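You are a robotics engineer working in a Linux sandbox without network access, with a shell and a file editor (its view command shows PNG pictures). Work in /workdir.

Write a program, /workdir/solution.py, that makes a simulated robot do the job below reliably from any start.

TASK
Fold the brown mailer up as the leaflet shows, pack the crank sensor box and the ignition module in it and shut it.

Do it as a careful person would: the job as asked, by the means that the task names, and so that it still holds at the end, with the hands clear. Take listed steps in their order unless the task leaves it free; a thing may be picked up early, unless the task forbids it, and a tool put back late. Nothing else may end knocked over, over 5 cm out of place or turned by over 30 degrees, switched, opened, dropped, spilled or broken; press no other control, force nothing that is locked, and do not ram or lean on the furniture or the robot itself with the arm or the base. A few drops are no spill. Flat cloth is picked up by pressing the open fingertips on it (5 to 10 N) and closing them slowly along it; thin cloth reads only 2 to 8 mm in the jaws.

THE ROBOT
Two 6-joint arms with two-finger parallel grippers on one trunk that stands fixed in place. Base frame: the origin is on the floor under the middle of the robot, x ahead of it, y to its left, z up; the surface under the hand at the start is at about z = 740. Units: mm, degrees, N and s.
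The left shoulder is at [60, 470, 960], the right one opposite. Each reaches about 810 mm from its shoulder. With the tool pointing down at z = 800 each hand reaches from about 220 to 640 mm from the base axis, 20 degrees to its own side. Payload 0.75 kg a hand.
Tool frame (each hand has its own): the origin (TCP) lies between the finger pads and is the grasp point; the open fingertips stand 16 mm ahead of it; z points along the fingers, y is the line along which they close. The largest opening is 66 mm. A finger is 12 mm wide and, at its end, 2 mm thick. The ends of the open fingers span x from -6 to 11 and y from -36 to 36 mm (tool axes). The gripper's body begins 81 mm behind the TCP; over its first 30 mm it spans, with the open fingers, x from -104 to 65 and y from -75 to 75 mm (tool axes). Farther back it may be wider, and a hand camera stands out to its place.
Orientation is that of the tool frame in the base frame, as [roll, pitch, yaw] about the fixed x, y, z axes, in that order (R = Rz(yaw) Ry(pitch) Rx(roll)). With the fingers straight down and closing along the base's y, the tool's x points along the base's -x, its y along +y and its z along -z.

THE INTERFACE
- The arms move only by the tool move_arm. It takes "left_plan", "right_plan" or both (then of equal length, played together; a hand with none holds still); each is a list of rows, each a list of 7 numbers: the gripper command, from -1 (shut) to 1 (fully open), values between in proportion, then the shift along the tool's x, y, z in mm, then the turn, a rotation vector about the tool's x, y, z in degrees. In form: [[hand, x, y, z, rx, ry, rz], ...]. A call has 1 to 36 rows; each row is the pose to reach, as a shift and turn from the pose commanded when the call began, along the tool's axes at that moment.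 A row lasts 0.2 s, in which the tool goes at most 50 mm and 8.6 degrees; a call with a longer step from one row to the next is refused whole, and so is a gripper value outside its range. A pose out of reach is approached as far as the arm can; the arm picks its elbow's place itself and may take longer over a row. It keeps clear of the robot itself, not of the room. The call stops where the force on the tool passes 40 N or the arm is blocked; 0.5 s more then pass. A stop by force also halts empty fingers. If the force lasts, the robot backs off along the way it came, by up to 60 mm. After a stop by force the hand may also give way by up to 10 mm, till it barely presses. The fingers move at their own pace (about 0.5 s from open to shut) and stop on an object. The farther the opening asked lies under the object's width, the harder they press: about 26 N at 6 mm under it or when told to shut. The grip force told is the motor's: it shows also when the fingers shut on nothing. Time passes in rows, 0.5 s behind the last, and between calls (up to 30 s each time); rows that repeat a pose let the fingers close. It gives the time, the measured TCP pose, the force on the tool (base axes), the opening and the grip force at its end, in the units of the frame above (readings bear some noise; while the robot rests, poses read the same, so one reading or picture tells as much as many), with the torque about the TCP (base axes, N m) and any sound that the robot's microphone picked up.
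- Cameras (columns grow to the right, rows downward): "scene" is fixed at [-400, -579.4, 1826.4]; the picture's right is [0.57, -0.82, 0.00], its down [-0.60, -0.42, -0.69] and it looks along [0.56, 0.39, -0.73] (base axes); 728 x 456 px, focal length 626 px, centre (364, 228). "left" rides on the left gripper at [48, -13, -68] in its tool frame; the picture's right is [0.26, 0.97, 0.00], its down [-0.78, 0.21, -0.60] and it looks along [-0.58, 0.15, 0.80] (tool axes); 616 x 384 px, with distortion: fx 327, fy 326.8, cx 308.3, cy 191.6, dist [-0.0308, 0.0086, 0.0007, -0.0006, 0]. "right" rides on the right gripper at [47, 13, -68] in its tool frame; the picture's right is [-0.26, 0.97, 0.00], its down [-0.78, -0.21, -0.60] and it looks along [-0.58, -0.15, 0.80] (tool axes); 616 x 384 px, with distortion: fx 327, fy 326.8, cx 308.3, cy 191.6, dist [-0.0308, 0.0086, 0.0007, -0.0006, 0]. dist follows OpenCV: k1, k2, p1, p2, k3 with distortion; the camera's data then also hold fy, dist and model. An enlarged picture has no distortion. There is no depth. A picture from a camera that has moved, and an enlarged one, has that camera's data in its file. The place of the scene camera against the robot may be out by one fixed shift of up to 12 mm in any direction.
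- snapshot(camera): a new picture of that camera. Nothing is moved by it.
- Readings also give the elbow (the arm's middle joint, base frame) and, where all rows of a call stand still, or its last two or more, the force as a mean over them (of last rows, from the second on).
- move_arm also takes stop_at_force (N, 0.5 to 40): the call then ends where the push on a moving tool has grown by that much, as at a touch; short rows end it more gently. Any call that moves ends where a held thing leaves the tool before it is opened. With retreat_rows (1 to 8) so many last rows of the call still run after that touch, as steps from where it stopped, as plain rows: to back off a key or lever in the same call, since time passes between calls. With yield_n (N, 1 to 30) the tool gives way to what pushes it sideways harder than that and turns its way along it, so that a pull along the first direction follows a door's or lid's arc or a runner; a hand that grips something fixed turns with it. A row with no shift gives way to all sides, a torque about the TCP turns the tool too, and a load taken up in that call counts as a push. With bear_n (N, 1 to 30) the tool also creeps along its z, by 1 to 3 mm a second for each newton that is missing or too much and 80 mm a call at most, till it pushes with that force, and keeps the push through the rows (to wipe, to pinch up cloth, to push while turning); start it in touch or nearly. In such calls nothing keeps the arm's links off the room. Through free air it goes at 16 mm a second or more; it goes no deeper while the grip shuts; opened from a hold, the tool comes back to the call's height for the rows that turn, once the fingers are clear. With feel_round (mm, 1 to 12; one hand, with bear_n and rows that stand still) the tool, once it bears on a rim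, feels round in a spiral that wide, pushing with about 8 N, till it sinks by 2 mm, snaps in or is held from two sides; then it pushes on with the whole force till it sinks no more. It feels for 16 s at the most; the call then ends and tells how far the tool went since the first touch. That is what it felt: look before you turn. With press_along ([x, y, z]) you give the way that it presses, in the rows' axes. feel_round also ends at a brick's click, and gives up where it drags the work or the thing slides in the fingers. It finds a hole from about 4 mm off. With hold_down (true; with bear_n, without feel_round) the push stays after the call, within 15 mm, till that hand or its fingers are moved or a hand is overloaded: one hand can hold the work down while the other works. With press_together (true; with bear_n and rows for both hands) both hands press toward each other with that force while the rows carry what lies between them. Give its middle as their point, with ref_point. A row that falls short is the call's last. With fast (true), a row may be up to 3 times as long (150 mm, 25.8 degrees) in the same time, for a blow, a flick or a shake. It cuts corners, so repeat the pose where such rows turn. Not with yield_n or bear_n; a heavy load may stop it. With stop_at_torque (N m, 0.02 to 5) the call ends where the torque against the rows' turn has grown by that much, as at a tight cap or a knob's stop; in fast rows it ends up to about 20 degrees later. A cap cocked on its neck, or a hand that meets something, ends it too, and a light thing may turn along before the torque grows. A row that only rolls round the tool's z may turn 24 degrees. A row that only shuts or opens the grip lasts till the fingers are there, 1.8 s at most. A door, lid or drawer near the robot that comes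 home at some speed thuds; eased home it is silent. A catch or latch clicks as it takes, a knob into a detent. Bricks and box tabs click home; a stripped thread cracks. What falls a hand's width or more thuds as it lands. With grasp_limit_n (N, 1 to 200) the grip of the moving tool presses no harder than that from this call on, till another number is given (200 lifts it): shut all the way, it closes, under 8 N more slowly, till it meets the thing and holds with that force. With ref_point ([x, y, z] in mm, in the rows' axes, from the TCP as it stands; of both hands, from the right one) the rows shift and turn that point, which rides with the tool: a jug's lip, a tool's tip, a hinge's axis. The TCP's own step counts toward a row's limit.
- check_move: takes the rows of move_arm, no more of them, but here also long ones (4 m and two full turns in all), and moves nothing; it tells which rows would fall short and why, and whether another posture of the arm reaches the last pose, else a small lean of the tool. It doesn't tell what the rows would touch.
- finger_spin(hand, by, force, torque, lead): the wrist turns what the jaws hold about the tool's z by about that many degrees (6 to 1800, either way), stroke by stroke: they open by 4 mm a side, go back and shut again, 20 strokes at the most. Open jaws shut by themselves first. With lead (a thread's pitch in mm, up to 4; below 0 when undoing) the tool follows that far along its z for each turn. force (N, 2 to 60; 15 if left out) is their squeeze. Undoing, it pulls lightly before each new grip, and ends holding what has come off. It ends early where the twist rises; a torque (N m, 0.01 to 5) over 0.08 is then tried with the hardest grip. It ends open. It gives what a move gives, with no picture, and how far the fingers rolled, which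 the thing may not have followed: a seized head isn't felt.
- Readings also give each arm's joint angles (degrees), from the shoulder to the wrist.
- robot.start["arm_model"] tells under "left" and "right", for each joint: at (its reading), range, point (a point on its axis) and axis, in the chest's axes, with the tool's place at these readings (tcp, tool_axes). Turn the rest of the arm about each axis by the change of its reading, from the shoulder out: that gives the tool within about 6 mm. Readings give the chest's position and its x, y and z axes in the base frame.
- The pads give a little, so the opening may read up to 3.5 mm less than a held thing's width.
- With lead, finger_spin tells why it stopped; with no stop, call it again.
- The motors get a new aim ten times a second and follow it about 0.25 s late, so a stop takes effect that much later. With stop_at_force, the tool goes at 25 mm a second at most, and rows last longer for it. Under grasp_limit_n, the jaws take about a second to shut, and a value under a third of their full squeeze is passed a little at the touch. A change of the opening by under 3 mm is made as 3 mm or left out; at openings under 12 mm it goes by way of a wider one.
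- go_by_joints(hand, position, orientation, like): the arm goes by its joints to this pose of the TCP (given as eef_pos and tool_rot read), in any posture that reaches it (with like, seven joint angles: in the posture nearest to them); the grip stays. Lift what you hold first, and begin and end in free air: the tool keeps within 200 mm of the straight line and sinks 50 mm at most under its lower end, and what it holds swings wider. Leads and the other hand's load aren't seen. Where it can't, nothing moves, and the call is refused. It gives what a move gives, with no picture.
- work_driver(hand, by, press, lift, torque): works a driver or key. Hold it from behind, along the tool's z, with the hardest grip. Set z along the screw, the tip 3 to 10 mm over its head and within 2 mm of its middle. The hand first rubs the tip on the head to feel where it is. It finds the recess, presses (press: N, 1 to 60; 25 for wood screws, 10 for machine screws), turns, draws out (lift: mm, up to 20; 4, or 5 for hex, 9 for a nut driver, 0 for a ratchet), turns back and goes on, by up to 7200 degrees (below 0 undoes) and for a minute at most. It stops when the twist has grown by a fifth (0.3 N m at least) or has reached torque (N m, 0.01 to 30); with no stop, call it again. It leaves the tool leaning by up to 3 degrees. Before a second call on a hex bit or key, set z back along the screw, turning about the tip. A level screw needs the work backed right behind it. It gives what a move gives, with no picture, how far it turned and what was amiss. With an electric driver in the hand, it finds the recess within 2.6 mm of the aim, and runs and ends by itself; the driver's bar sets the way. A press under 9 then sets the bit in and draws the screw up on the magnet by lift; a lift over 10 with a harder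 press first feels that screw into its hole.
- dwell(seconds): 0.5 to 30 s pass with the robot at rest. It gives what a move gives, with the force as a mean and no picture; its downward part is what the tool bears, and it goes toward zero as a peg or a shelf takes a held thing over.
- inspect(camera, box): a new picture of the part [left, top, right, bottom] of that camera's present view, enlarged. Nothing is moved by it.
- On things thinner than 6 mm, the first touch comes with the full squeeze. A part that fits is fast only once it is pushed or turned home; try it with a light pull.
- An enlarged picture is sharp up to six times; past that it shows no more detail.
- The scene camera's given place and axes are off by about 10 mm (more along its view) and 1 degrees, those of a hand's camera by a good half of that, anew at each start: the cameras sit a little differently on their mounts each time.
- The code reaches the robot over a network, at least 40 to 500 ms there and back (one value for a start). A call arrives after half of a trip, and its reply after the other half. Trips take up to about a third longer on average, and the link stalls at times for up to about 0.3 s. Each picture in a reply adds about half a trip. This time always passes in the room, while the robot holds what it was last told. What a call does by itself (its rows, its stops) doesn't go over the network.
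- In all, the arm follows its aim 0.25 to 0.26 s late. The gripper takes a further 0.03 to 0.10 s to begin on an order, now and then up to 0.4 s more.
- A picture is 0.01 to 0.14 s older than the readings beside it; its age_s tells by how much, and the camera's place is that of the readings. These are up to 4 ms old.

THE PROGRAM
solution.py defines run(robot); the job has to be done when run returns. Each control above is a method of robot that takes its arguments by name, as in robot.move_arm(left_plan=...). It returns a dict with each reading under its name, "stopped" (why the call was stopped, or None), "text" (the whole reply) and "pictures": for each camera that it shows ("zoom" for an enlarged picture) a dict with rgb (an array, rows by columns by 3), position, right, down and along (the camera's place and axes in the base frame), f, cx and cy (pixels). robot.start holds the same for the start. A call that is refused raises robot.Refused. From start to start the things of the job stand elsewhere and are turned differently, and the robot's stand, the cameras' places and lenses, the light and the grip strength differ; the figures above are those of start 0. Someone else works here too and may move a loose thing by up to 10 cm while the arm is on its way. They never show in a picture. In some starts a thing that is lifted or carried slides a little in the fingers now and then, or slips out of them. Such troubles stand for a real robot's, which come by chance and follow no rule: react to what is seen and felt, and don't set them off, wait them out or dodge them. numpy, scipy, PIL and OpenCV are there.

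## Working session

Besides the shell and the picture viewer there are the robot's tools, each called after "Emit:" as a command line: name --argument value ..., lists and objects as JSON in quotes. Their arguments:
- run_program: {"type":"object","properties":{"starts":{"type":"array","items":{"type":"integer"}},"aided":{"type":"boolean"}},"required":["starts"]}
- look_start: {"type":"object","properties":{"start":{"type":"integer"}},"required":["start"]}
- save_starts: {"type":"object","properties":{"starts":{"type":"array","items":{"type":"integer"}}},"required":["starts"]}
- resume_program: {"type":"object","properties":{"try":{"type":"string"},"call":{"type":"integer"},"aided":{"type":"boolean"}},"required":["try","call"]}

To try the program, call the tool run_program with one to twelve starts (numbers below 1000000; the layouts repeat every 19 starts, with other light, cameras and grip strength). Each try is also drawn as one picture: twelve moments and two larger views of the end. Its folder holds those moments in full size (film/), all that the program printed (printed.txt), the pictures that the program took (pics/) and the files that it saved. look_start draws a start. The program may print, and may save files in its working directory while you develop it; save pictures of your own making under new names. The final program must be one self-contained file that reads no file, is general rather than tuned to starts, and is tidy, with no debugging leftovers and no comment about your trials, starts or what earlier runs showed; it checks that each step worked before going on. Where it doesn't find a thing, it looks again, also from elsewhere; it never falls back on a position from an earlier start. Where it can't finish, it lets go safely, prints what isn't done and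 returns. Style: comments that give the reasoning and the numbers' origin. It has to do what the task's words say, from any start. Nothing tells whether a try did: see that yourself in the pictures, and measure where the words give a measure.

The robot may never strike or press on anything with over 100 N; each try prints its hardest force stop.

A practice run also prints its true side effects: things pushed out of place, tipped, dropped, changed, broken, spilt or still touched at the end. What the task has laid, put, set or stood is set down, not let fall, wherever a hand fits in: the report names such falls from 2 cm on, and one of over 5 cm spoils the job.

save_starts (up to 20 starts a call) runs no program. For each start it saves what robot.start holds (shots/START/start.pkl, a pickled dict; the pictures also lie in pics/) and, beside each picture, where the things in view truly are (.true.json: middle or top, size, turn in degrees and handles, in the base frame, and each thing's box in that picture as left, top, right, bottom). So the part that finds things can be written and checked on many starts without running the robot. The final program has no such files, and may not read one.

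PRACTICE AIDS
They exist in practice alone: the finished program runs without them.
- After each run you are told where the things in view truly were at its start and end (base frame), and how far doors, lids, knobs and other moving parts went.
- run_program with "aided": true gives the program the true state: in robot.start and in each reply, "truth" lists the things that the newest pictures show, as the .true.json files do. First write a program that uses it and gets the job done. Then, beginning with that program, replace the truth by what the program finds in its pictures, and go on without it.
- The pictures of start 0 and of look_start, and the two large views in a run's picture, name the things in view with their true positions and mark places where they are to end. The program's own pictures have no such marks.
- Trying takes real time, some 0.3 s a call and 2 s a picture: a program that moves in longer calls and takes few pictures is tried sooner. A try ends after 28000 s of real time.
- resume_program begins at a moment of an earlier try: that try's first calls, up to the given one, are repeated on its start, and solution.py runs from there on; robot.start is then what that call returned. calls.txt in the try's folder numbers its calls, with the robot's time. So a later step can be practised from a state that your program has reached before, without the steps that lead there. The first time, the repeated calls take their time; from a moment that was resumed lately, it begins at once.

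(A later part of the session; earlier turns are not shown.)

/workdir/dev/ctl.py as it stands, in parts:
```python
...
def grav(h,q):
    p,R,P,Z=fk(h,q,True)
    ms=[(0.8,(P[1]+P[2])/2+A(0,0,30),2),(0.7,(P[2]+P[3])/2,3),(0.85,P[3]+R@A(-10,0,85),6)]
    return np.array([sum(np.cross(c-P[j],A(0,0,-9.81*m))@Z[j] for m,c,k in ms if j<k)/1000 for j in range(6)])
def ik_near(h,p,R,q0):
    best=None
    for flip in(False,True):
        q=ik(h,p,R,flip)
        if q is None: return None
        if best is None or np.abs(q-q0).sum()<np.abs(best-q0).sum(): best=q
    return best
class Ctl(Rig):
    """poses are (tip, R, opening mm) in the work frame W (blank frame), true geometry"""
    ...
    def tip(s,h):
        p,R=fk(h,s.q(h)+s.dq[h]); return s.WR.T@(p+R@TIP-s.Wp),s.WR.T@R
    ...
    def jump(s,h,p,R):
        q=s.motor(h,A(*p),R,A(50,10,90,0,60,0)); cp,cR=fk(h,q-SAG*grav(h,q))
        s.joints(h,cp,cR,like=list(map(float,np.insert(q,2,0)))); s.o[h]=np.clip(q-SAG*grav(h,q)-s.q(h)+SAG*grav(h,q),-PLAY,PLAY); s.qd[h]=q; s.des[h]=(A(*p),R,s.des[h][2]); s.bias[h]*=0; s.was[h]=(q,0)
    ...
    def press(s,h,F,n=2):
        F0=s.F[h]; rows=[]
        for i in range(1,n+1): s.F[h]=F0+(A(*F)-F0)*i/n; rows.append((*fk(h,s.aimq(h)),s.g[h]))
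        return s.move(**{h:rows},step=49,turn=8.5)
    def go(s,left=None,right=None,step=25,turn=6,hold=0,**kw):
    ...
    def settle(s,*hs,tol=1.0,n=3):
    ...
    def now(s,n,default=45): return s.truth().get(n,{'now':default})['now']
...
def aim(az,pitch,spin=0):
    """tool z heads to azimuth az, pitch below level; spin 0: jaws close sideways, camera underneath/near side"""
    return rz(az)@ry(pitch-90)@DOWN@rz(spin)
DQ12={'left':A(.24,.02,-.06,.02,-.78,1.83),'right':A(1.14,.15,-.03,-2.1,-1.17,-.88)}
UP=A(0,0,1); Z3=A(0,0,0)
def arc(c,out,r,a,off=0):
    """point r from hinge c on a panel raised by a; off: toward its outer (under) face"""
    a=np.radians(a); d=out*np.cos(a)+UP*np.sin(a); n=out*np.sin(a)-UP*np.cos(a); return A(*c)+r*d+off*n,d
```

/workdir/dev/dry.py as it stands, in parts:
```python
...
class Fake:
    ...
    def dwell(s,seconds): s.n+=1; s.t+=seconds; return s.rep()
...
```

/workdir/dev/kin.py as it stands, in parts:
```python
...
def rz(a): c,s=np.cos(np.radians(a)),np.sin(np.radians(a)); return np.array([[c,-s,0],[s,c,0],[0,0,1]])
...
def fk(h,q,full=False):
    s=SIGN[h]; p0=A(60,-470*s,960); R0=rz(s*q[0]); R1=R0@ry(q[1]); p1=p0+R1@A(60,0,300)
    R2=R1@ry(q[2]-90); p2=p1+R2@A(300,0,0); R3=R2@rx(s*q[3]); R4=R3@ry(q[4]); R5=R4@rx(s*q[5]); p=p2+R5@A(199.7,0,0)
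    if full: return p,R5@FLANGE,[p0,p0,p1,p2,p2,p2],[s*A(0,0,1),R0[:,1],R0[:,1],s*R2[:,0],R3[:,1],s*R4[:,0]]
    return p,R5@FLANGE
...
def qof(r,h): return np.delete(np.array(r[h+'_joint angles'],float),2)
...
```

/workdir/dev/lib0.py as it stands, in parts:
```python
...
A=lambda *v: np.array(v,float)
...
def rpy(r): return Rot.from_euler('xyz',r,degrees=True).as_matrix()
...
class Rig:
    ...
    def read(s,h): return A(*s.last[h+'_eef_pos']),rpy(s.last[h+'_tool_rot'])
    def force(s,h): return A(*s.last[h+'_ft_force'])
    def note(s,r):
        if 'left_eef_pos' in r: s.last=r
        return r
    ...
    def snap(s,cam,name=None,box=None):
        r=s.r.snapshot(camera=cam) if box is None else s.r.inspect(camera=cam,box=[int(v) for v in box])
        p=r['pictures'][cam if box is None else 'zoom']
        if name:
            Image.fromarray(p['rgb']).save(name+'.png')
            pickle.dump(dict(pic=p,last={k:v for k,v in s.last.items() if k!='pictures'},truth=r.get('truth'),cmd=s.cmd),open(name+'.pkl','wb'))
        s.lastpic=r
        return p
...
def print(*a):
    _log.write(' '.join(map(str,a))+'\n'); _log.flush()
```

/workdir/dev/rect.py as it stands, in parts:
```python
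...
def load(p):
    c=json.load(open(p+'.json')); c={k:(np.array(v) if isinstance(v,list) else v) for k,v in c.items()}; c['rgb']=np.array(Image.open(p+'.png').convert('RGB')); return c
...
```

```bash
cd /workdir; cat dev/lib0.py dev/kin.py dev/ctl.py; cat mk.sh
```

```text
import numpy as np, pickle, cv2
from PIL import Image
from scipy.spatial.transform import Rotation as Rot
np.set_printoptions(precision=1,suppress=True,linewidth=200)
A=lambda *v: np.array(v,float)
unit=lambda v: np.asarray(v,float)/np.linalg.norm(v)
def rotv(v): return Rot.from_rotvec(v,degrees=True).as_matrix()
def logr(R): return Rot.from_matrix(R).as_rotvec(degrees=True)
def rpy(r): return Rot.from_euler('xyz',r,degrees=True).as_matrix()
def to_rpy(R): return Rot.from_matrix(R).as_euler('xyz',degrees=True)
def frame(z,y=None,x=None):
    z=unit(z)
    if y is not None:
        y=np.asarray(y,float); y=unit(y-z*(y@z)); x=np.cross(y,z)
    else:
        x=np.asarray(x,float); x=unit(x-z*(x@z)); y=np.cross(z,x)
    return np.column_stack([x,y,z])
DOWN=np.diag([-1.,1,-1])
class Rig:
    def __init__(s,robot):
        s.r=robot; s.last=robot.start; s.log=[]
        s.cmd={}; s.g={}
        for h in('left','right'):
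            s.cmd[h]=s.read(h); s.g[h]=s.last[h+'_gripper_width']/33-1
    def read(s,h): return A(*s.last[h+'_eef_pos']),rpy(s.last[h+'_tool_rot'])
    def force(s,h): return A(*s.last[h+'_ft_force'])
    def note(s,r):
        if 'left_eef_pos' in r: s.last=r
        return r
    def joints(s,h,p,R,like=None):
        kw={} if like is None else dict(like=like)
        s.note(s.r.go_by_joints(hand=h,position=list(map(float,p)),orientation=list(map(float,to_rpy(R))),**kw)); s.cmd[h]=(A(*p),R)
    def move(s,left=None,right=None,step=40,turn=8,hold=0,**kw):
        """each: list of (p,R,g) waypoints (None keeps), same count"""
        P={h:w for h,w in(('left',left),('right',right)) if w is not None}
        P={h:([w] if isinstance(w,tuple) else w) for h,w in P.items()}
        n=max(len(w) for w in P.values())
        cur={h:(*s.cmd[h],s.g[h]) for h in P}; rows={h:[] for h in P}
        for i in range(n):
            nx={}
            for h,w in P.items():
                t=w[min(i,len(w)-1)]; t=tuple(t)+(None,)*(3-len(t))
                nx[h]=tuple(c if v is None else (np.asarray(v,float) if j<2 else v) for j,(v,c) in enumerate(zip(t,cur[h])))
            k=max(max(1,int(np.ceil(np.linalg.norm(nx[h][0]-cur[h][0])/step)),int(np.ceil(np.linalg.norm(logr(cur[h][1].T@nx[h][1]))/turn))) for h in P)
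            for h in P:
                a,b=cur[h],nx[h]; w=logr(a[1].T@b[1])
                for j in range(1,k+1):
                    f=j/k; rows[h].append((a[0]+f*(b[0]-a[0]),a[1]@rotv(w*f),a[2]+f*(b[2]-a[2])))
            cur=nx
        for h in P: rows[h]+=[rows[h][-1]]*hold
        N=len(next(iter(rows.values())))
        for i in range(0,N,20 if N>36 else 36):
            args={}
            for h in P:
                p0,R0=s.cmd[h]; ch=rows[h][i:i+(20 if N>36 else 36)]
                args[h+'_plan']=[[float(np.clip(g,-1,1)),*map(float,R0.T@(p-p0)),*map(float,logr(R0.T@R))] for p,R,g in ch]
            r=s.note(s.r.move_arm(**args,**kw))
            for h in P:
                p,R,g=rows[h][i:i+(20 if N>36 else 36)][-1]; s.cmd[h]=(p,R); s.g[h]=g
            s.log.append(({h:s.cmd[h] for h in P},{k:v for k,v in r.items() if k not in('text','pictures')})); pickle.dump(s.log,open('moves.pkl','wb'))
            extra={k:v for k,v in r.items() if not any(t in k for t in('eef_pos','tool_rot','ft_','mean force','gripper_','joint angles','elbow','chest','time','text','truth','pictures','stopped','allow a turn'))}
            if extra: print('   extra',extra)
            if r['stopped']:
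                print('   STOP',r['stopped'])
                for h in P: s.cmd[h]=s.read(h)
                break
        return r
    def st(s,tag,hs=('left','right')):
        o=f"{tag:10s} t={s.last['time']:.0f}"
        for h in hs:
            p,R=s.read(h); o+=f" | {h[0].upper()} p={p} e={p-s.cmd[h][0]} r={logr(R@s.cmd[h][1].T)} F={s.force(h)} w={s.last[h+'_gripper_width']}"
        print(o)
    def truth(s,r=None):
        r=r or s.last
        return {t['name'].replace('brown mailer ',''):t for t in r.get('truth',[])}
    def angles(s,tag='',r=None):
        T=s.truth(r); o=''
        for n,t in sorted(T.items()):
            if 'now' in t and abs(t['now'])>0.5: o+=' '+''.join(w[0] for w in n.split()).upper()+f"={t['now']:.0f}"
        b=T.get('brown mailer')
        print(f'   [{tag}]',(b['centre'],b['yaw'],b['tilt']) if b else None,o)
    def snap(s,cam,name=None,box=None):
        r=s.r.snapshot(camera=cam) if box is None else s.r.inspect(camera=cam,box=[int(v) for v in box])
        p=r['pictures'][cam if box is None else 'zoom']
        if name:
            Image.fromarray(p['rgb']).save(name+'.png')
            pickle.dump(dict(pic=p,last={k:v for k,v in s.last.items() if k!='pictures'},truth=r.get('truth'),cmd=s.cmd),open(name+'.pkl','wb'))
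        s.lastpic=r
        return p
    def zoom(s,name,c,half):
        p=s.scene if hasattr(s,'scene') else s.r.start['pictures'].get('scene') or s.snap('scene')
        s.scene=p
        d=A(*c)-p['position']; z=d@p['along']; u=p['cx']+p['f']*(d@p['right'])/z; v=p['cy']+p['f']*(d@p['down'])/z; h=half*p['f']/z
        return s.snap('scene',name,[max(0,u-h*1.6),max(0,v-h),min(728,u+h*1.6),min(456,v+h)])
_log=open('log.txt','w')
def print(*a):
    _log.write(' '.join(map(str,a))+'\n'); _log.flush()
SIGN={'left':-1.,'right':1.}
QLO=A(-175,-104,2,-175,-105,-175); QHI=A(175,70,178,175,126,175)
def rx(a): c,s=np.cos(np.radians(a)),np.sin(np.radians(a)); return np.array([[1,0,0],[0,c,-s],[0,s,c]])
def ry(a): c,s=np.cos(np.radians(a)),np.sin(np.radians(a)); return np.array([[c,0,s],[0,1,0],[-s,0,c]])
def rz(a): c,s=np.cos(np.radians(a)),np.sin(np.radians(a)); return np.array([[c,-s,0],[s,c,0],[0,0,1]])
FLANGE=np.array([[0,0,1.],[0,1,0],[-1,0,0]])
def fk(h,q,full=False):
    s=SIGN[h]; p0=A(60,-470*s,960); R0=rz(s*q[0]); R1=R0@ry(q[1]); p1=p0+R1@A(60,0,300)
    R2=R1@ry(q[2]-90); p2=p1+R2@A(300,0,0); R3=R2@rx(s*q[3]); R4=R3@ry(q[4]); R5=R4@rx(s*q[5]); p=p2+R5@A(199.7,0,0)
    if full: return p,R5@FLANGE,[p0,p0,p1,p2,p2,p2],[s*A(0,0,1),R0[:,1],R0[:,1],s*R2[:,0],R3[:,1],s*R4[:,0]]
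    return p,R5@FLANGE
def ik(h,p,R,flip=False):
    s=SIGN[h]; w=p-199.7*R[:,2]-A(60,-470*s,960); yaw=np.degrees(np.arctan2(w[1],w[0])); r=np.hypot(w[0],w[1]); d=np.hypot(r,w[2]); L=np.hypot(60,300)
    if d>L+300-0.5: return None
    a=np.degrees(np.arccos((L*L+d*d-300**2)/(2*L*d))); b=np.degrees(np.arccos((L*L+300**2-d*d)/(600*L))); o=np.degrees(np.arctan2(60,300))
    q1=np.degrees(np.arctan2(r,w[2]))-a-o; q2=180-b+o
    M=(rz(yaw)@ry(q1+q2-90)).T@R@FLANGE.T
    q4=np.degrees(np.arccos(np.clip(M[0,0],-1,1))); q3=np.degrees(np.arctan2(M[1,0],-M[2,0])); q5=np.degrees(np.arctan2(M[0,1],M[0,2]))
    if flip: q4=-q4; q3=(q3+360)%360-180; q5=(q5+360)%360-180
    return A(s*yaw,q1,q2,s*q3,q4,s*q5)
def qof(r,h): return np.delete(np.array(r[h+'_joint angles'],float),2)
def jac(h,q):
    p,R,P,Z=fk(h,q,True); return np.array([np.r_[np.cross(z,p-o)*np.pi/180,z] for o,z in zip(P,Z)]).T
TIP=A(3.3,0,16)
SAG=A(0,.16,.16,1.0,.5,0); SOFT=A(.16,.16,.16,1.0,.5,1.0); PLAY=A(.26,.6,.4,.1,.1,.35)
def grav(h,q):
    p,R,P,Z=fk(h,q,True)
    ms=[(0.8,(P[1]+P[2])/2+A(0,0,30),2),(0.7,(P[2]+P[3])/2,3),(0.85,P[3]+R@A(-10,0,85),6)]
    return np.array([sum(np.cross(c-P[j],A(0,0,-9.81*m))@Z[j] for m,c,k in ms if j<k)/1000 for j in range(6)])
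def ik_near(h,p,R,q0):
    best=None
    for flip in(False,True):
        q=ik(h,p,R,flip)
        if q is None: return None
        if best is None or np.abs(q-q0).sum()<np.abs(best-q0).sum(): best=q
    return best
class Ctl(Rig):
    """poses are (tip, R, opening mm) in the work frame W (blank frame), true geometry"""
    def __init__(s,robot,dq,Wp,WR):
        Rig.__init__(s,robot); s.dq=dq; s.Wp=A(*Wp); s.WR=WR
        s.o={h:np.zeros(6) for h in SIGN}; s.bias={h:np.zeros(6) for h in SIGN}; s.des={}; s.qd={}; s.was={}; s.F={h:np.zeros(3) for h in SIGN}
        for h in SIGN: s.resync(h)
    def resync(s,h):
        s.qd[h]=s.q(h); s.des[h]=(*s.tip(h),s.last[h+'_gripper_width']); s.o[h]*=0; s.bias[h]*=0; s.F[h]=np.zeros(3); s.was[h]=(s.qd[h],0)
        s.cmd[h]=fk(h,s.qd[h]-SAG*grav(h,s.qd[h]))
    def q(s,h): return ik_near(h,*s.read(h),qof(s.last,h))
    def tip(s,h):
        p,R=fk(h,s.q(h)+s.dq[h]); return s.WR.T@(p+R@TIP-s.Wp),s.WR.T@R
    def motor(s,h,p,R,q0):
        q=ik_near(h,s.Wp+s.WR@(p-R@TIP),s.WR@R,q0)
        if q is None or np.any(q<QLO) or np.any(q>QHI): raise ValueError(f'out of reach {h} {p} {q}')
        return q-s.dq[h]
    def jump(s,h,p,R):
        q=s.motor(h,A(*p),R,A(50,10,90,0,60,0)); cp,cR=fk(h,q-SAG*grav(h,q))
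        s.joints(h,cp,cR,like=list(map(float,np.insert(q,2,0)))); s.o[h]=np.clip(q-SAG*grav(h,q)-s.q(h)+SAG*grav(h,q),-PLAY,PLAY); s.qd[h]=q; s.des[h]=(A(*p),R,s.des[h][2]); s.bias[h]*=0; s.was[h]=(q,0)
    def aimq(s,h):
        q=s.qd[h]; o=s.o[h]; d=0
        if s.F[h].any():
            p,R,P,Z=fk(h,q,True); t=p+R@TIP; d=SOFT*np.array([np.cross(t-c,s.WR@s.F[h])@z for c,z in zip(P,Z)])/1000
        q0,d0=s.was.get(h,(q,d)); s.was[h]=(q,d)
        s.o[h]=o=np.clip(o+4*(q-q0)+4*(d-d0)*np.exp(-np.abs(q-q0)/0.1),-PLAY,PLAY)
        return q-SAG*grav(h,q)+o+d+s.bias[h]
    def press(s,h,F,n=2):
        F0=s.F[h]; rows=[]
        for i in range(1,n+1): s.F[h]=F0+(A(*F)-F0)*i/n; rows.append((*fk(h,s.aimq(h)),s.g[h]))
        return s.move(**{h:rows},step=49,turn=8.5)
    def go(s,left=None,right=None,step=25,turn=6,hold=0,**kw):
        P={h:([w] if isinstance(w,tuple) else w) for h,w in(('left',left),('right',right)) if w is not None}
        rows={h:[] for h in P}
        for i in range(max(map(len,P.values()))):
            nx={}; FF={}
            for h,w in P.items():
                t=tuple(w[min(i,len(w)-1)]); t+=(None,)*(4-len(t)); FF[h]=(s.F[h],s.F[h] if t[3] is None else A(*t[3])); nx[h]=tuple(c if v is None else (np.asarray(v,float) if j<2 else v) for j,(v,c) in enumerate(zip(t,s.des[h])))
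            k=max(max(1,int(np.ceil(np.linalg.norm(nx[h][0]-s.des[h][0])/step)),int(np.ceil(np.linalg.norm(logr(s.des[h][1].T@nx[h][1]))/turn))) for h in P)
            for h in P:
                a,b=s.des[h],nx[h]; w=logr(a[1].T@b[1])
                for j in range(1,k+1):
                    f=j/k; s.F[h]=FF[h][0]*(1-f)+FF[h][1]*f; q=s.motor(h,a[0]+f*(b[0]-a[0]),a[1]@rotv(w*f),s.qd[h])
                    s.qd[h]=q
                    rows[h].append((*fk(h,s.aimq(h)),(a[2]+f*(b[2]-a[2]))/33-1))
                s.des[h]=b
        r=s.move(**rows,step=49,turn=8.5,hold=hold,**kw)
        if r['stopped']:
            for h in P: s.resync(h)
        return r
    def err(s,h): return s.tip(h)[0]-s.des[h][0]
    def settle(s,*hs,tol=1.0,n=3):
        for i in range(n):
            rows={}
            for h in hs:
                if np.linalg.norm(s.err(h))<tol: continue
                q=s.qd[h]; e=q-s.q(h); big=np.abs(e)>A(.05,.05,.07,.15,.15,.5)
                s.bias[h]+=np.where(big,0.8*e,0)*(np.sign(e)*s.o[h]>0.9*PLAY)
                s.o[h]=np.where(big,np.sign(e)*PLAY,s.o[h])
                rows[h]=(*fk(h,q-SAG*grav(h,q)+s.o[h]+s.bias[h]),s.g[h])
            if not rows: return
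            s.move(**rows,step=49,turn=8.5,hold=1)
    def st(s,tag,hs=('left','right')):
        o=f"{tag:9s} t={s.last['time']:.0f}"
        for h in hs: o+=f" | {h[0].upper()} {s.tip(h)[0]} e={s.err(h)} F={np.round(s.WR.T@s.force(h))} w={s.last[h+'_gripper_width']:.0f}"
        print(o,s.ang())
    def now(s,n,default=45): return s.truth().get(n,{'now':default})['now']
    def ang(s):
        T=s.truth(); o=''
        for n,t in sorted(T.items()):
            if 'now' in t and abs(t['now'])>0.5: o+=' '+''.join(w[0] for w in n.split()).upper()+f"={t['now']:.0f}"
        b=T.get('brown mailer')
        if b: o=f"B{np.round(s.WR.T@(A(*b['centre'])-s.Wp)).astype(int)}/{b['yaw']+90-to_rpy(s.WR)[2]:.0f}/{b['tilt']}"+o
        return o
    def see(s,name,c=(0,0,30),half=130): return s.zoom(name,s.Wp+s.WR@A(*c),half)
def aim(az,pitch,spin=0):
    """tool z heads to azimuth az, pitch below level; spin 0: jaws close sideways, camera underneath/near side"""
    return rz(az)@ry(pitch-90)@DOWN@rz(spin)
DQ12={'left':A(.24,.02,-.06,.02,-.78,1.83),'right':A(1.14,.15,-.03,-2.1,-1.17,-.88)}

UP=A(0,0,1); Z3=A(0,0,0)
def arc(c,out,r,a,off=0):
    """point r from hinge c on a panel raised by a; off: toward its outer (under) face"""
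    a=np.radians(a); d=out*np.cos(a)+UP*np.sin(a); n=out*np.sin(a)-UP*np.cos(a); return A(*c)+r*d+off*n,d
#!/bin/bash
cd /workdir; cat dev/lib0.py dev/kin.py dev/ctl.py dev/$1.py > solution.py; python3 dev/dry.py solution.py ${2:-12} $3 2>&1 | tail -25
```

```bash
cd /workdir; cat dev/e5.py dev/e6.py dev/dry.py dev/flat.py
```

```text
def edge_fold(G,h,c,out,r,R,top,push=16):
    low=R[:,1]*np.sign(R[2,1])*33.5; c=A(*c)+low
    def st(t): G.st(t,(h,))
    G.go(**{h:(c+out*(r+9)+UP*25,R,66)}); G.go(**{h:(c+out*(r+9)+UP*8,)}); G.settle(h)
    G.go(**{h:[(c+out*(r+7)+UP*-1,),(None,None,None,-3*UP)]},step=3); st('table')
    G.go(**{h:[(c+out*(r)+UP*-1,),(None,None,None,-out*push-3*UP)]},step=2); st('edge'); print('low',G.tip(h)[0]-low)
    W=[]
    for a in [3,6,10]+list(range(20,top+1,10)):
        p,d=arc(c,out,r,a,1); W.append((p,None,None,-d*push))
        if a in(10,20,30,40,60,90) or a==top: G.go(**{h:W}); W=[]; st(f'a{a}')
    p,d=arc(c,out,r+12,top); G.go(**{h:(p,None,None,Z3)},step=5); st('free')
def run(robot):
    G=Ctl(robot,DQ12,(349,-57.7,740),rz(3.05)); h='right'; H=(h,)
    G.jump('left',(30,500,250),aim(0,90,0)); G.jump('right',(30,-300,250),aim(0,90,0)); G.snap('scene')
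    G.jump('left',(30,60,150),aim(-90,80,0)); G.jump('right',(80,-150,150),aim(90,72,90))
    G.go(left=((55,75,12),aim(-90,60,0),66)); G.settle('left'); G.go(left=((55,75,5),),step=5); G.press('left',(0,0,-18)); G.st('hold')
    c=A(80,-89.8,1.5); out=A(0,-1,0); R=aim(90,72,90)
    edge_fold(G,h,c,out,49.2,R,50)
    edge_fold(G,h,c,out,49.2,aim(90,80,90),90) if G.now('right back ear')<1 else None
    G.note(robot.dwell(seconds=5)); G.st('wait',H)
    for top in(60,90,120,150,175) if G.now('right back ear')>3 else ():
        a0=G.now('right back ear')
        G.go(right=[(arc(c,out,65,a0-10)[0]+UP*15,aim(90,55,90),0),(arc(c,out,60,max(5,a0-15))[0],),(arc(c,out,42,max(5,a0-15))[0],)])
        G.go(right=[(arc(c,out,42,a,2)[0],) for a in np.linspace(a0,top,10)]); G.st(f'to{top}',H)
        G.go(right=[(arc(c,out,42,a,2)[0],) for a in np.linspace(top,max(a0,15),10)]); G.st(f'back',H)
        G.note(robot.dwell(seconds=5)); G.st('wait',H)
def trial(G,h,name,c,out,r,R,push):
    low=R[:,1]*np.sign(R[2,1])*33.5; c=A(*c)+low
    def st(t):
        p=G.tip(h)[0]-c; print(f"  {t:6s} r={p@out:.1f} z={p[2]+1.5:.1f} Fr={G.force(h)@G.WR@out:.1f} Fz={G.force(h)[2]:.1f} w={G.last[h+'_gripper_width']} ang={G.now(name)}")
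    G.go(**{h:(c+out*(r+9)+UP*25,R,66,Z3)}); G.go(**{h:(c+out*(r+9)+UP*8,)}); G.settle(h)
    G.go(**{h:[(c+out*(r+7)+UP*-1,),(None,None,None,-3*UP)]},step=3)
    G.go(**{h:[(c+out*(r)+UP*-1,),(None,None,None,-out*push-4*UP)]},step=2); st('edge')
    G.go(**{h:(None,None,None,-out*push)}); st('noFz')
    for z in(0,1,2,3,5,8):
        G.go(**{h:(c+out*r+UP*z,)}); st(f'z{z}')
        if (G.tip(h)[0]-c)@out<r-4 and G.now(name)<1: break
    return G.now(name)>2
def run(robot):
    G=Ctl(robot,DQ12,(349,-57.7,740),rz(3.05)); h='right'; H=(h,)
    G.jump('left',(30,500,250),aim(0,90,0)); G.jump('right',(30,-300,250),aim(0,90,0)); G.snap('scene')
    G.jump('left',(30,60,150),aim(-90,80,0)); G.jump('right',(80,-150,150),aim(90,72,90))
    G.go(left=((55,75,12),aim(-90,60,0),66)); G.settle('left'); G.go(left=((55,75,5),),step=5); G.press('left',(0,0,-22)); G.st('hold')
    c=A(80,-89.8,1.5); out=A(0,-1,0)
    for pitch,push in((45,10),(45,18),(72,10),(72,18),(33,12)):
        print(pitch,push); trial(G,h,'right back ear',c,out,49.2,aim(90,pitch,90),push); G.st('end',H)
        G.go(right=(None,None,None,Z3))
import sys,pickle,numpy as np,os,json
src=open(sys.argv[1]).read(); g={}; exec(compile(src,sys.argv[1],'exec'),g); globals().update({k:v for k,v in g.items() if not k.startswith('__') and k!='print'})
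start=int(sys.argv[2]) if len(sys.argv)>2 else 12
def hand_pts(w):
    P=[]
    for sg in(-1,1):
        for z,x0,x1,yi,yo in[(16,-1.6,8.3,0.3,1.6),(-10,-10,15,2.5,12),(-34,-19,21,4.6,23),(-52,-27,30,6,26),(-81,-17,23,5,24)]:
            P+=[(x,sg*(w/2+y),z) for x in(x0,x1) for y in(yi,yo)]
    P+=[(x,y,z) for x in(-18,22) for y in np.linspace(-75,75,7) for z in(-81,-106)]
    P+=[(x,y,z) for x in(-25,25) for y in(-22,22) for z in(-130,-165,-200,-225)]
    P+=[(x,y,z) for x,z in[(-95,-104),(-106,-131),(-63,-147),(-55,-118)] for y in(-22,0,22)]
    P+=[(x,y,z) for x,z in[(58,-62),(68,-80),(45,-72)] for y in(-24,0,24)]
    return np.array(P,float)
class Fake:
    class Refused(Exception): pass
    def __init__(s):
        s.start=pickle.load(open(f'/workdir/shots/{start}/start.pkl','rb')); s.t=0; s.n=0; s.seen=set()
        s.q={h:qof(s.start,h) for h in SIGN}; s.c={h:s.q[h]-SAG*grav(h,s.q[h]) for h in SIGN}; s.w={h:66. for h in SIGN}
        s.start['truth']=s.truth=json.load(open(f'/workdir/shots/{start}/pics/000_scene.true.json'))['things']
    def rep(s):
        r=dict(stopped=None,text='',time=s.t,pictures={},truth=s.truth)
        for h in SIGN:
            p,R=fk(h,s.q[h]); r.update({h+'_eef_pos':list(p),h+'_tool_rot':list(to_rpy(R)),h+'_joint angles':list(np.insert(s.q[h],2,0)),h+'_ft_force':[0,0,0],h+'_gripper_width':s.w[h],h+'_gripper_force':0})
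        return r
    def warn(s,k,m):
        if (k,s.n) not in s.seen: s.seen.add((k,s.n)); print(f'!! call {s.n}:',k,m)
    def set(s,h,p,R,like=None):
        c=ik_near(h,p,R,s.c[h] if like is None else like)
        if c is None: s.warn(h+' reach',p); return
        if like is None and np.abs(c-s.c[h]).max()>25: s.warn(h+' joint jump',(s.c[h],c))
        s.c[h]=c; t=c+SAG*grav(h,c); s.q[h]=np.clip(s.q[h],t-PLAY,t+PLAY)
    def check(s):
        W={}
        for h in SIGN:
            p,R=fk(h,s.q[h]+DQ12[h]); P=W[h]=hand_pts(s.w[h])@R.T+p
            if P[16:20,2].min()<742 or P[36:,2].min()<744: s.warn(h+' body at table',P[36:,2].min())
            if ((P[:,0]<188)&(P[:,2]<840)).any(): s.warn(h+' stand',P[(P[:,0]<188)&(P[:,2]<840)][0])
        d=np.linalg.norm(W['left'][:,None]-W['right'][None],axis=2)
        if d.min()<22: s.warn('hands near',(d.min().round(),np.unravel_index(d.argmin(),d.shape)))
    def move_arm(s,left_plan=None,right_plan=None,**kw):
        s.n+=1; P={h:w for h,w in(('left',left_plan),('right',right_plan)) if w}; c0={h:fk(h,s.c[h]) for h in P}
        N=len(next(iter(P.values()))); assert N<=36
        for i in range(N):
            for h in P:
                r=np.array(P[h][i]); s.set(h,c0[h][0]+c0[h][1]@r[1:4],c0[h][1]@rotv(r[4:])); s.w[h]=(r[0]+1)*33
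            s.check()
        s.t+=0.2*N+0.8; return s.rep()
    def go_by_joints(s,hand,position,orientation,like=None):
        s.n+=1; s.set(hand,A(*position),rpy(orientation),np.delete(np.array(like),2) if like else s.c[hand]); s.t+=2; s.check(); return s.rep()
    def dwell(s,seconds): s.n+=1; s.t+=seconds; return s.rep()
    def snapshot(s,camera): s.n+=1; return dict(pictures={camera:s.start['pictures'][camera]},truth=s.truth)
    def inspect(s,camera,box): s.n+=1; return dict(pictures={'zoom':s.start['pictures'][camera]},truth=s.truth)
os.makedirs('/tmp/dry',exist_ok=True); os.chdir('/tmp/dry')
g['_log']=open('log.txt','w')
f=Fake(); g['run'](f); print('dry ok',f.n,'calls',round(f.t),'s')
from scipy.ndimage import map_coordinates
HALF=[(-107,0),(-110,7),(-117,10),(-117,89.8),(-115.3,89.8),(-114,115),(-100,139),(-61,139),(-57,135),(-55.4,135),(-55.4,156.3),(-51.5,156.3),(-48.7,223.3),(-39,223.3),(-36.5,226.5),(-20,226.5),(-17.5,223.3),
 (17.5,223.3),(20,226.5),(36.5,226.5),(39,223.3),(48.7,223.3),(51.5,156.3),(55.4,156.3),(55.4,135),(57,135),(61,139),(100,139),(114,115),(115.3,89.8),(117,89.8),(117,82),(120,82),(124,97),(132,109),(147,123),(165,135.5),(197,135.5),(214,82),(221.6,82),(221.6,77.5),(259,77.5),(268,75),(275,68),(277.6,59),(277.6,0)]
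def outline_samples(step=4.0):
    P=np.array(HALF+[(x,-y) for x,y in HALF[-2:0:-1]],float); pts=[];nr=[]
    for a,b in zip(P,np.roll(P,-1,0)):
        L=np.linalg.norm(b-a)
        if L<9: continue
        t=(b-a)/L; k=max(1,int((L-4)/step))
        for f in (np.arange(k)+0.5)/k*(L-4)+2: pts.append(a+f*t); nr.append((-t[1],t[0]))
    return np.array(pts),np.array(nr)
OUT_P,OUT_N=outline_samples()
def campose(c): return np.array(c['position'],float),Rot.from_matrix(np.column_stack([c['right'],c['down'],c['along']])).as_matrix()
def project(c,p,R,P):
    d=(P-p)@R; z=np.maximum(d[...,2],1e-3); x=d[...,0]/z; y=d[...,1]/z
    if 'dist' in c:
        k1,k2,p1,p2,k3=c['dist']; r2=np.minimum(x*x+y*y,3); s=1+k1*r2+k2*r2*r2
        x,y=x*s+2*p1*x*y+p2*(r2+2*x*x),y*s+p1*(r2+2*y*y)+2*p2*x*y
    return np.stack([c['cx']+c['f']*x,c['cy']+c.get('fy',c['f'])*y],-1)
def samp(im,uv): return map_coordinates(im,[uv[...,1]-0.5,uv[...,0]-0.5],order=1,mode='nearest')
def fit_flat(c,p,R,reach=(40,25,15,8,5,3,3)):
    """camera pose in the blank's frame (z=0: table)"""
    rgb=cv2.GaussianBlur(c['rgb'].astype(np.float32),(0,0),0.7); H,W=rgb.shape[:2]
    lum=rgb.mean(2); tan=(rgb[...,0]-rgb[...,2])/(lum+20)
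    P=np.c_[OUT_P,np.full(len(OUT_P),3.0)]; N=np.c_[OUT_N,np.zeros(len(OUT_P))]; p0,R0=p.copy(),R.copy()
    for r in reach:
        uv=project(c,p,R,P); t=project(c,p,R,P+np.cross(N,A(0,0,1)))-uv; n=np.c_[t[:,1],-t[:,0]]; n/=np.linalg.norm(n,axis=1)[:,None]+1e-9
        n*=np.sign(((project(c,p,R,P+N)-uv)*n).sum(1))[:,None]
        s=np.arange(-r-3,r+3.1,0.5); X=uv[:,None]+s[None,:,None]*n[:,None]
        ins=(X[...,0]>1)&(X[...,0]<W-1)&(X[...,1]>1)&(X[...,1]<H-1)
        T=samp(tan,X); Lm=samp(lum,X)
        ok=ins[:,:-12]&ins[:,12:]&(T[:,:-12]>0.18)&(T[:,12:]<T[:,:-12]-0.08)&(Lm[:,12:]>45)&(Lm[:,:-12]>90)
        g=(Lm[:,4:-8]-Lm[:,8:-4])*ok; k=np.argmax(g*(1-0.3*np.abs(s[6:-6])/r),1); i=np.arange(len(k)); good=(g[i,k]>8)&(k>0)&(k<g.shape[1]-1)&(((P-p)@R)[:,2]>30)
        gg=(Lm[:,4:-8]-Lm[:,8:-4]); kk=np.clip(k,1,g.shape[1]-2); a,b,d=gg[i,kk-1],gg[i,kk],gg[i,kk+1]
        off=s[6:-6][k]+0.5*np.clip(0.5*(a-d)/np.minimum(a-2*b+d,-1e-6),-1,1)
        tgt=(uv+off[:,None]*n)[good]; ng=n[good]; Pg=P[good]
        if good.sum()<10: return None
        for it in range(4):
            f=lambda x:((project(c,p+x[:3],rotv(x[3:])@R,Pg)-tgt)*ng).sum(1)
            e=f(np.zeros(6)); J=np.column_stack([(f(np.eye(6)[j]*0.01)-e)/0.01 for j in range(6)])
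            sg=max(0.5,r/5); w=1/(1+(e/sg)**2)/sg**2; pr=A(*[1/15**2]*3,*[1/5**2]*3)*10
            Hs=J.T@(J*w[:,None]); x=-np.linalg.solve(Hs+np.diag(pr*(1 if r>5 else 0.1)),J.T@(w*e)+pr*(1 if r>5 else 0.1)*np.r_[p-p0,logr(R@R0.T)])
            p=p+x[:3]; R=rotv(x[3:])@R
    return dict(p=p,R=R,n=int((np.abs(e)<1.5).sum()),rms=float(np.sqrt(np.mean(np.minimum(e*e,4)))),H=Hs,P=Pg,tgt=tgt,nrm=ng,e=e,idx=np.where(good)[0])
def draw_flat(c,p,R,fit=None):
    im=c['rgb'].copy(); P=np.array(HALF+[(x,-y) for x,y in HALF[-2:0:-1]],float); P=np.c_[P,np.full(len(P),3.)]
    cv2.polylines(im,[np.int32((project(c,p,R,P)-0.5)*16)],True,(255,0,0),1,cv2.LINE_AA,4)
    if fit:
        for u in fit['tgt']: cv2.circle(im,(int(u[0]),int(u[1])),1,(0,200,0),-1)
    return im
```

View /workdir/start0/pics/000_scene.png

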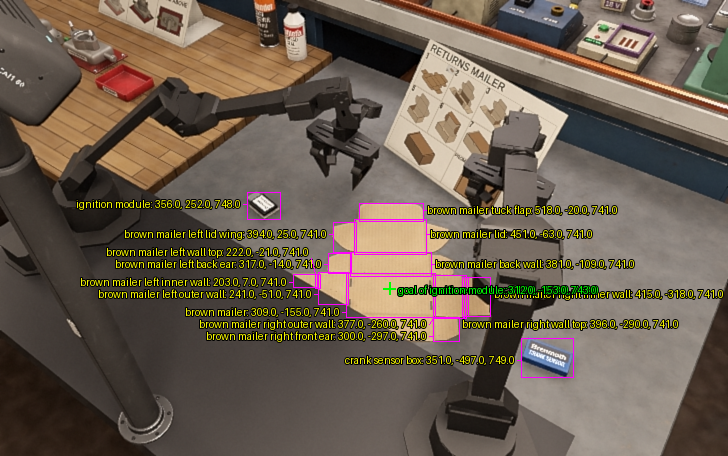

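```bash
cd /workdir; cat runs/013_start12/log.txt; ls runs/013_start12 runs/013_start12/film; cat runs/012_start12/log.txt | head -70; ls start0 start0/pics pics
```

```text
hold      t=11 | L [55.1 75.9  4.9] e=[ 0.1  0.9 -0.1] F=[-0. -1. 15.] w=66 | R [  78.4 -152.   153. ] e=[-1.6 -2.   3. ] F=[-3. -1. -1.] w=66 B[0 0 2]/-0/0
table     t=19 | R [  79.6 -114.8   10.4] e=[-0.4 -0.7 -0.4] F=[-2. -1.  4.] w=66 B[0 0 2]/-0/0
edge      t=20 | R [  80.7 -106.3   11.9] e=[0.7 0.8 1.1] F=[-2. -8. -1.] w=66 B[0 0 2]/-0/0
low [  80.7 -138.2    1.6]
a10       t=21 | R [ 77.  -97.2  18.9] e=[-3.   9.3 -0.5] F=[-1.  1. -2.] w=66 B[0 0 2]/-0/0 RBE=1
a20       t=22 | R [ 74.8 -93.6  25.2] e=[-5.2 10.9 -2.5] F=[ 1.  0. -3.] w=66 B[0 0 2]/-0/0 RBE=1
a30       t=23 | R [ 73.7 -91.2  31. ] e=[-6.3  9.9 -4.6] F=[ 0. -1. -2.] w=66 B[0 0 2]/-0/0 RBE=1
a40       t=24 | R [ 72.5 -88.6  34.7] e=[-7.5  7.6 -8. ] F=[ 1. -1. -2.] w=66 B[0 0 2]/-0/0 RBE=1
a50       t=25 | R [ 71.6 -86.2  37.6] e=[ -8.4   4.1 -11.3] F=[ 0.  0. -3.] w=66 B[0 0 2]/-0/0 RBE=1
free      t=26 | R [ 78.9 -97.2  55.4] e=[-1.1  0.1 -3.4] F=[ 3.  3. -2.] w=66 B[0 0 2]/-0/0 RBE=1
wait      t=32 | R [ 78.4 -97.5  55.7] e=[-1.6 -0.2 -3. ] F=[ 4.  3. -1.] w=66 B[0 0 2]/-0/0 RBE=1
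runs/013_start12:
calls.txt
film
film.png
log.txt
moves.pkl
pics
printed.txt
solution.py

runs/013_start12/film:
00_0s.png
01_3s.png
02_3s.png
03_8s.png
04_14s.png
05_14s.png
06_20s.png
07_20s.png
08_26s.png
09_32s.png
10_32s.png
11_32s.png
hold      t=14 | L [55.6 75.   5.4] e=[ 0.6 -0.   0.4] F=[ 1. -2. 21.] w=66 | R [  78.5 -150.6  152.6] e=[-1.5 -0.6  2.6] F=[-2. -2. -0.] w=66 B[0 0 2]/-0/0
45 10
  edge   r=48.4 z=1.0 Fr=4.0 Fz=2.3 w=66.0 ang=-0.0
  noFz   r=48.2 z=1.0 Fr=4.5 Fz=-2.2 w=66.0 ang=0.0
  z0     r=48.2 z=1.0 Fr=2.7 Fz=-3.4 w=66.0 ang=0.1
  z1     r=48.0 z=2.9 Fr=3.5 Fz=-1.7 w=66.0 ang=1.0
  z2     r=41.3 z=5.4 Fr=-0.7 Fz=-3.0 w=66.0 ang=-0.0
end       t=24 | R [  78.5 -107.4   29.1] e=[-1.5  7.9  1.9] F=[ 2.  1. -3.] w=66 B[0 0 2]/-0/0
45 18
  edge   r=47.8 z=2.7 Fr=5.8 Fz=2.6 w=66.0 ang=0.7
  noFz   r=47.6 z=3.7 Fr=6.6 Fz=-1.9 w=66.0 ang=0.8
  z0     r=47.5 z=3.8 Fr=3.6 Fz=-2.2 w=66.0 ang=0.9
  z1     r=47.5 z=4.8 Fr=3.9 Fz=-2.6 w=66.0 ang=2.1
  z2     r=47.5 z=5.5 Fr=6.3 Fz=-2.4 w=66.0 ang=2.8
  z3     r=47.3 z=6.2 Fr=6.3 Fz=-2.1 w=66.0 ang=3.6
  z5     r=47.4 z=8.5 Fr=4.9 Fz=-2.2 w=66.0 ang=6.1
  z8     r=46.5 z=12.6 Fr=2.9 Fz=-3.0 w=66.0 ang=10.9
end       t=39 | R [  82.7 -112.6   36.3] e=[2.7 2.7 3.1] F=[ 3. -3. -3.] w=66 B[0 1 2]/-0/0 RBE=11
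72 10
  edge   r=47.5 z=1.0 Fr=5.4 Fz=1.8 w=66.0 ang=-0.0
  noFz   r=47.4 z=1.0 Fr=5.7 Fz=-1.2 w=66.0 ang=0.0
  z0     r=47.5 z=1.0 Fr=3.5 Fz=-1.3 w=66.0 ang=0.1
  z1     r=47.5 z=1.0 Fr=5.3 Fz=-1.7 w=66.0 ang=0.1
  z2     r=47.4 z=1.1 Fr=4.5 Fz=-3.2 w=66.0 ang=0.2
  z3     r=47.7 z=1.5 Fr=4.9 Fz=-2.9 w=66.0 ang=0.7
  z5     r=47.3 z=3.3 Fr=4.8 Fz=-2.3 w=66.0 ang=2.7
  z8     r=47.2 z=6.4 Fr=4.2 Fz=-1.5 w=66.0 ang=6.2
end       t=53 | R [  81.2 -105.2   16.7] e=[ 1.2  2.  -3.1] F=[ 1. -4. -2.] w=66 B[0 1 2]/-0/0 RBE=6
72 18
  edge   r=47.3 z=1.7 Fr=8.7 Fz=0.6 w=66.0 ang=0.6
  noFz   r=47.2 z=2.1 Fr=9.4 Fz=-1.6 w=66.0 ang=1.1
  z0     r=47.2 z=2.2 Fr=8.1 Fz=-0.4 w=66.0 ang=1.2
  z1     r=47.2 z=2.2 Fr=7.9 Fz=-1.4 w=66.0 ang=1.2
  z2     r=47.2 z=2.2 Fr=7.2 Fz=-1.6 w=66.0 ang=1.2
  z3     r=47.2 z=2.3 Fr=6.8 Fz=-2.5 w=66.0 ang=1.3
  z5     r=47.2 z=4.5 Fr=8.1 Fz=-2.7 w=66.0 ang=3.5
  z8     r=46.8 z=7.3 Fr=7.3 Fz=-1.5 w=66.0 ang=6.6
end       t=65 | R [  82.2 -104.8   17.6] e=[ 2.2  2.4 -2.2] F=[-0. -7. -2.] w=66 B[0 1 2]/-0/0 RBE=7
33 12
  edge   r=46.6 z=1.4 Fr=2.9 Fz=1.5 w=66.0 ang=0.3
  noFz   r=46.7 z=2.4 Fr=4.1 Fz=-2.0 w=66.0 ang=0.1
  z0     r=46.6 z=2.8 Fr=3.8 Fz=-2.0 w=66.0 ang=0.5
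  z1     r=46.6 z=2.8 Fr=3.6 Fz=-2.6 w=66.0 ang=0.5
  z2     r=46.6 z=4.8 Fr=2.1 Fz=-2.8 w=66.0 ang=2.7
  z3     r=46.7 z=6.6 Fr=2.8 Fz=-2.8 w=66.0 ang=4.6
  z5     r=42.4 z=9.0 Fr=-0.7 Fz=-2.7 w=66.0 ang=0.8
end       t=80 | R [  77.1 -114.    37.1] e=[-2.9  6.8  2.5] F=[ 3.  1. -3.] w=66 B[0 1 2]/-0/0 RBE=1
pics:

start0:
pics

start0/pics:
000_left.json
000_left.png
000_right.json
000_right.png
000_scene.json
000_scene.png
```

```bash
cd /workdir; cat > dev/a5.py <<'EOF'
import sys,os,pickle,glob,numpy as np
os.chdir('/tmp'); exec(open('/workdir/dev/lib0.py').read().split('_log=')[0]); exec(open('/workdir/dev/kin.py').read()); exec(open('/workdir/dev/ctl.py').read())
np.set_printoptions(precision=2,suppress=True,linewidth=200)
D={'left':[],'right':[]}
for f in sys.argv[1:]:
    for cmd,r in pickle.load(open('/workdir/'+f+'/moves.pkl','rb')):
        if r['stopped']: continue
        for h,(p,R) in cmd.items():
            q=ik_near(h,A(*r[h+'_eef_pos']),rpy(r[h+'_tool_rot']),qof(r,h)); qc=ik_near(h,p,R,q)
            pp,RR,P,Z=fk(h,q,True); F=A(*r[h+'_ft_force']); T=A(*r[h+'_ft_torque'])
            tau=np.array([np.cross(pp-c,F)@z/1000+T@z for c,z in zip(P,Z)])
            D[h].append((qc-q,tau,grav(h,q)))
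            if len(sys.argv)==2: print(h[0],qc-q,tau,grav(h,q))
for h in D:
    if len(D[h])<5: continue
    d,t,g=[np.array(x) for x in zip(*D[h])]
    for j in range(6):
        X=np.c_[-t[:,j],-g[:,j]] if j else np.c_[-t[:,j]]
        c=np.linalg.lstsq(X,d[:,j],rcond=None)[0]; print(h,j,c,np.std(d[:,j]-X@c).round(3),np.std(d[:,j]).round(3))
EOF
python3 dev/a5.py runs/013_start12
```

```text
l [-0.24 -0.61  0.06  0.39 -0.18 -0.3 ] [ 0.09 -0.7  -0.6   0.12 -0.13  0.01] [ 0.    7.82  3.01 -0.22  0.13 -0.  ]
l [-0.21 -0.57 -0.27 -0.18  0.16  0.17] [ 0.04 -1.07 -0.99  0.17 -0.22  0.03] [ 0.    7.8   3.   -0.22  0.13 -0.  ]
l [-0.21 -0.52 -0.39  0.54 -0.49 -0.73] [ 0.42 -1.25  0.5  -0.01  0.64  0.  ] [ 0.    7.83  2.98 -0.22  0.12 -0.  ]
l [-0.21  1.01  0.82 -0.68  0.25 -0.37] [ 0.43 -8.63 -4.91  0.97 -0.52  0.09] [ 0.    7.83  2.97 -0.22  0.12 -0.  ]
r [ 0.42 -0.33 -0.85  0.13 -0.47 -0.35] [ 0.26 -0.3   0.36  0.03  0.36  0.01] [ 0.    7.03  2.89 -0.13  0.1   0.03]
r [ 0.36 -0.39 -0.06  0.31 -0.15 -0.37] [-0.2  -0.1  -0.35 -0.01 -0.18  0.  ] [ 0.    7.11  2.81 -0.13  0.11  0.03]
r [ 0.3  -0.27 -0.18  0.14  0.16 -0.18] [-0.21 -0.84 -0.77  0.11 -0.23  0.05] [ 0.    7.09  2.79 -0.13  0.1   0.03]
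r [ 0.25 -0.52 -0.87 -0.16 -0.01  0.07] [-0.06 -0.18  0.49 -0.03  0.35  0.06] [ 0.    7.1   2.78 -0.13  0.1   0.03]
r [-0.26 -1.71 -0.87  0.09 -0.08  0.06] [0.43 0.71 0.64 0.05 0.21 0.02] [ 0.    7.1   2.78 -0.13  0.1   0.03]
r [ 0.35 -0.12 -0.24  0.06 -0.26 -0.33] [-0.   -1.35  0.03 -0.04  0.39 -0.04] [ 0.    7.14  2.75 -0.12  0.1   0.03]
r [ 1.52 -1.36 -1.04  1.55 -0.65  0.1 ] [-2.42  1.72  2.55 -1.16  0.75 -0.07] [ 0.    7.21  2.78 -0.13  0.1   0.03]
r [ 0.72 -1.89 -1.05 -0.07  0.1   0.84] [ 0.77  0.9   0.55 -0.02  0.15 -0.09] [ 0.    7.2   2.82 -0.14  0.1   0.03]
r [ 0.28 -1.99 -0.65  0.34 -0.19 -0.06] [-0.12  1.13  0.42 -0.12 -0.13  0.  ] [ 0.    7.2   2.86 -0.13  0.1   0.03]
r [ 0.22 -1.75 -1.06 -0.1   0.43  0.21] [-0.4   1.02  0.54 -0.24 -0.04 -0.02] [ 0.    7.18  2.89 -0.13  0.11  0.03]
r [ 0.12 -1.99 -0.66  0.42 -0.08 -0.04] [-0.41  0.97  0.41 -0.2  -0.13 -0.01] [ 0.    7.21  2.92 -0.13  0.1   0.03]
r [ 0.32 -1.89 -1.13 -0.2   0.32  0.53] [ 0.13  1.3   0.61 -0.05 -0.01 -0.01] [ 0.    7.22  2.94 -0.13  0.1   0.03]
r [-0.27 -1.88 -0.14  0.02  0.19 -0.2 ] [-0.08  0.15 -1.11  0.2  -0.79  0.07] [ 0.    7.13  3.03 -0.13  0.12  0.03]
right 0 [0.47] 0.327 0.425
right 1 [0.7  0.13] 0.408 0.74
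right 2 [0.34 0.2 ] 0.243 0.377
right 3 [1.17 0.45] 0.216 0.433
right 4 [0.51 0.27] 0.226 0.292
right 5 [ 3.89 -0.52] 0.29 0.338
```

```bash
cd /workdir; sed -i 's/SOFT=A(.16,.16,.16,1.0,.5,1.0)/SOFT=A(.5,.2,.22,1.25,.6,2.0)/' dev/ctl.py
cat > dev/e7.py <<'EOF'
def edge_fold(G,h,name,c,out,r,R,top,push):
    low=R[:,1]*np.sign(R[2,1])*33.5; c=A(*c)+low
    def st(t):
        p=G.tip(h)[0]-c; print(f"  {t:6s} r={np.hypot(p@out,p[2]):.1f} a={np.degrees(np.arctan2(p[2],p@out)):.1f} x={p[0]:.1f} z={p[2]+1.5:.1f} F={G.WR.T@G.force(h)} ang={G.now(name)}")
    G.go(**{h:(c+out*(r+9)+UP*25,R,66,Z3)}); G.go(**{h:(c+out*(r+9)+UP*8,)}); G.settle(h)
    G.go(**{h:[(c+out*(r+7)+UP*-1,),(None,None,None,-3*UP)]},step=3)
    G.go(**{h:[(c+out*(r-1)+UP*-1,),(None,None,None,-out*push-4*UP)]},step=2); st('edge')
    G.go(**{h:(None,None,None,-out*push)}); st('noFz')
    for seg in(np.arange(0,5.1,.5),np.arange(6,12.1,1),np.arange(13.5,25.1,1.5),np.arange(27,41,2),np.arange(42,top+1,3)):
        W=[]
        for a in seg:
            p,d=arc(c,out,r-1.5,a,1); W.append((p,None,None,-d*push))
        G.go(**{h:W}); st(f'a{a}')
        if a>10 and G.now(name)<2: break
    p,d=arc(c,out,r+12,a); G.go(**{h:(p,None,None,Z3)},step=5); st('free')
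def run(robot):
    G=Ctl(robot,DQ12,(349,-57.7,740),rz(3.05)); h='right'; H=(h,); name='right back ear'
    G.jump('left',(30,500,250),aim(0,90,0)); G.jump('right',(30,-300,250),aim(0,90,0)); G.snap('scene')
    G.jump('left',(30,60,150),aim(-90,80,0)); G.jump('right',(80,-150,150),aim(90,72,90))
    G.go(left=((55,75,12),aim(-90,60,0),66)); G.settle('left'); G.go(left=((55,75,5),),step=5); G.press('left',(0,0,-18)); G.st('hold')
    c=A(80,-89.8,1.5); out=A(0,-1,0)
    for pitch,push in((72,6),(80,6),(60,6),(72,9)):
        print(pitch,push); edge_fold(G,h,name,c,out,49.2,aim(90,pitch,90),63,push)
        if G.now(name)>3: break
    G.note(robot.dwell(seconds=5)); G.st('wait',H)
    for top in(60,90,120,150,175) if G.now(name)>3 else ():
        a0=G.now(name)
        G.go(right=[(arc(c,out,65,a0-10)[0]+UP*15,aim(90,55,90),0),(arc(c,out,60,max(5,a0-15))[0],),(arc(c,out,42,max(5,a0-15))[0],)])
        G.go(right=[(arc(c,out,42,a,2)[0],) for a in np.linspace(a0,top,10)]); G.st(f'to{top}',H)
        G.go(right=[(arc(c,out,42,a,2)[0],) for a in np.linspace(top,max(a0,15),10)]); G.st(f'back',H)
        G.note(robot.dwell(seconds=5)); G.st('wait',H)
EOF
./mk.sh e7
```

```text
dry ok 41 calls 101 s
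```

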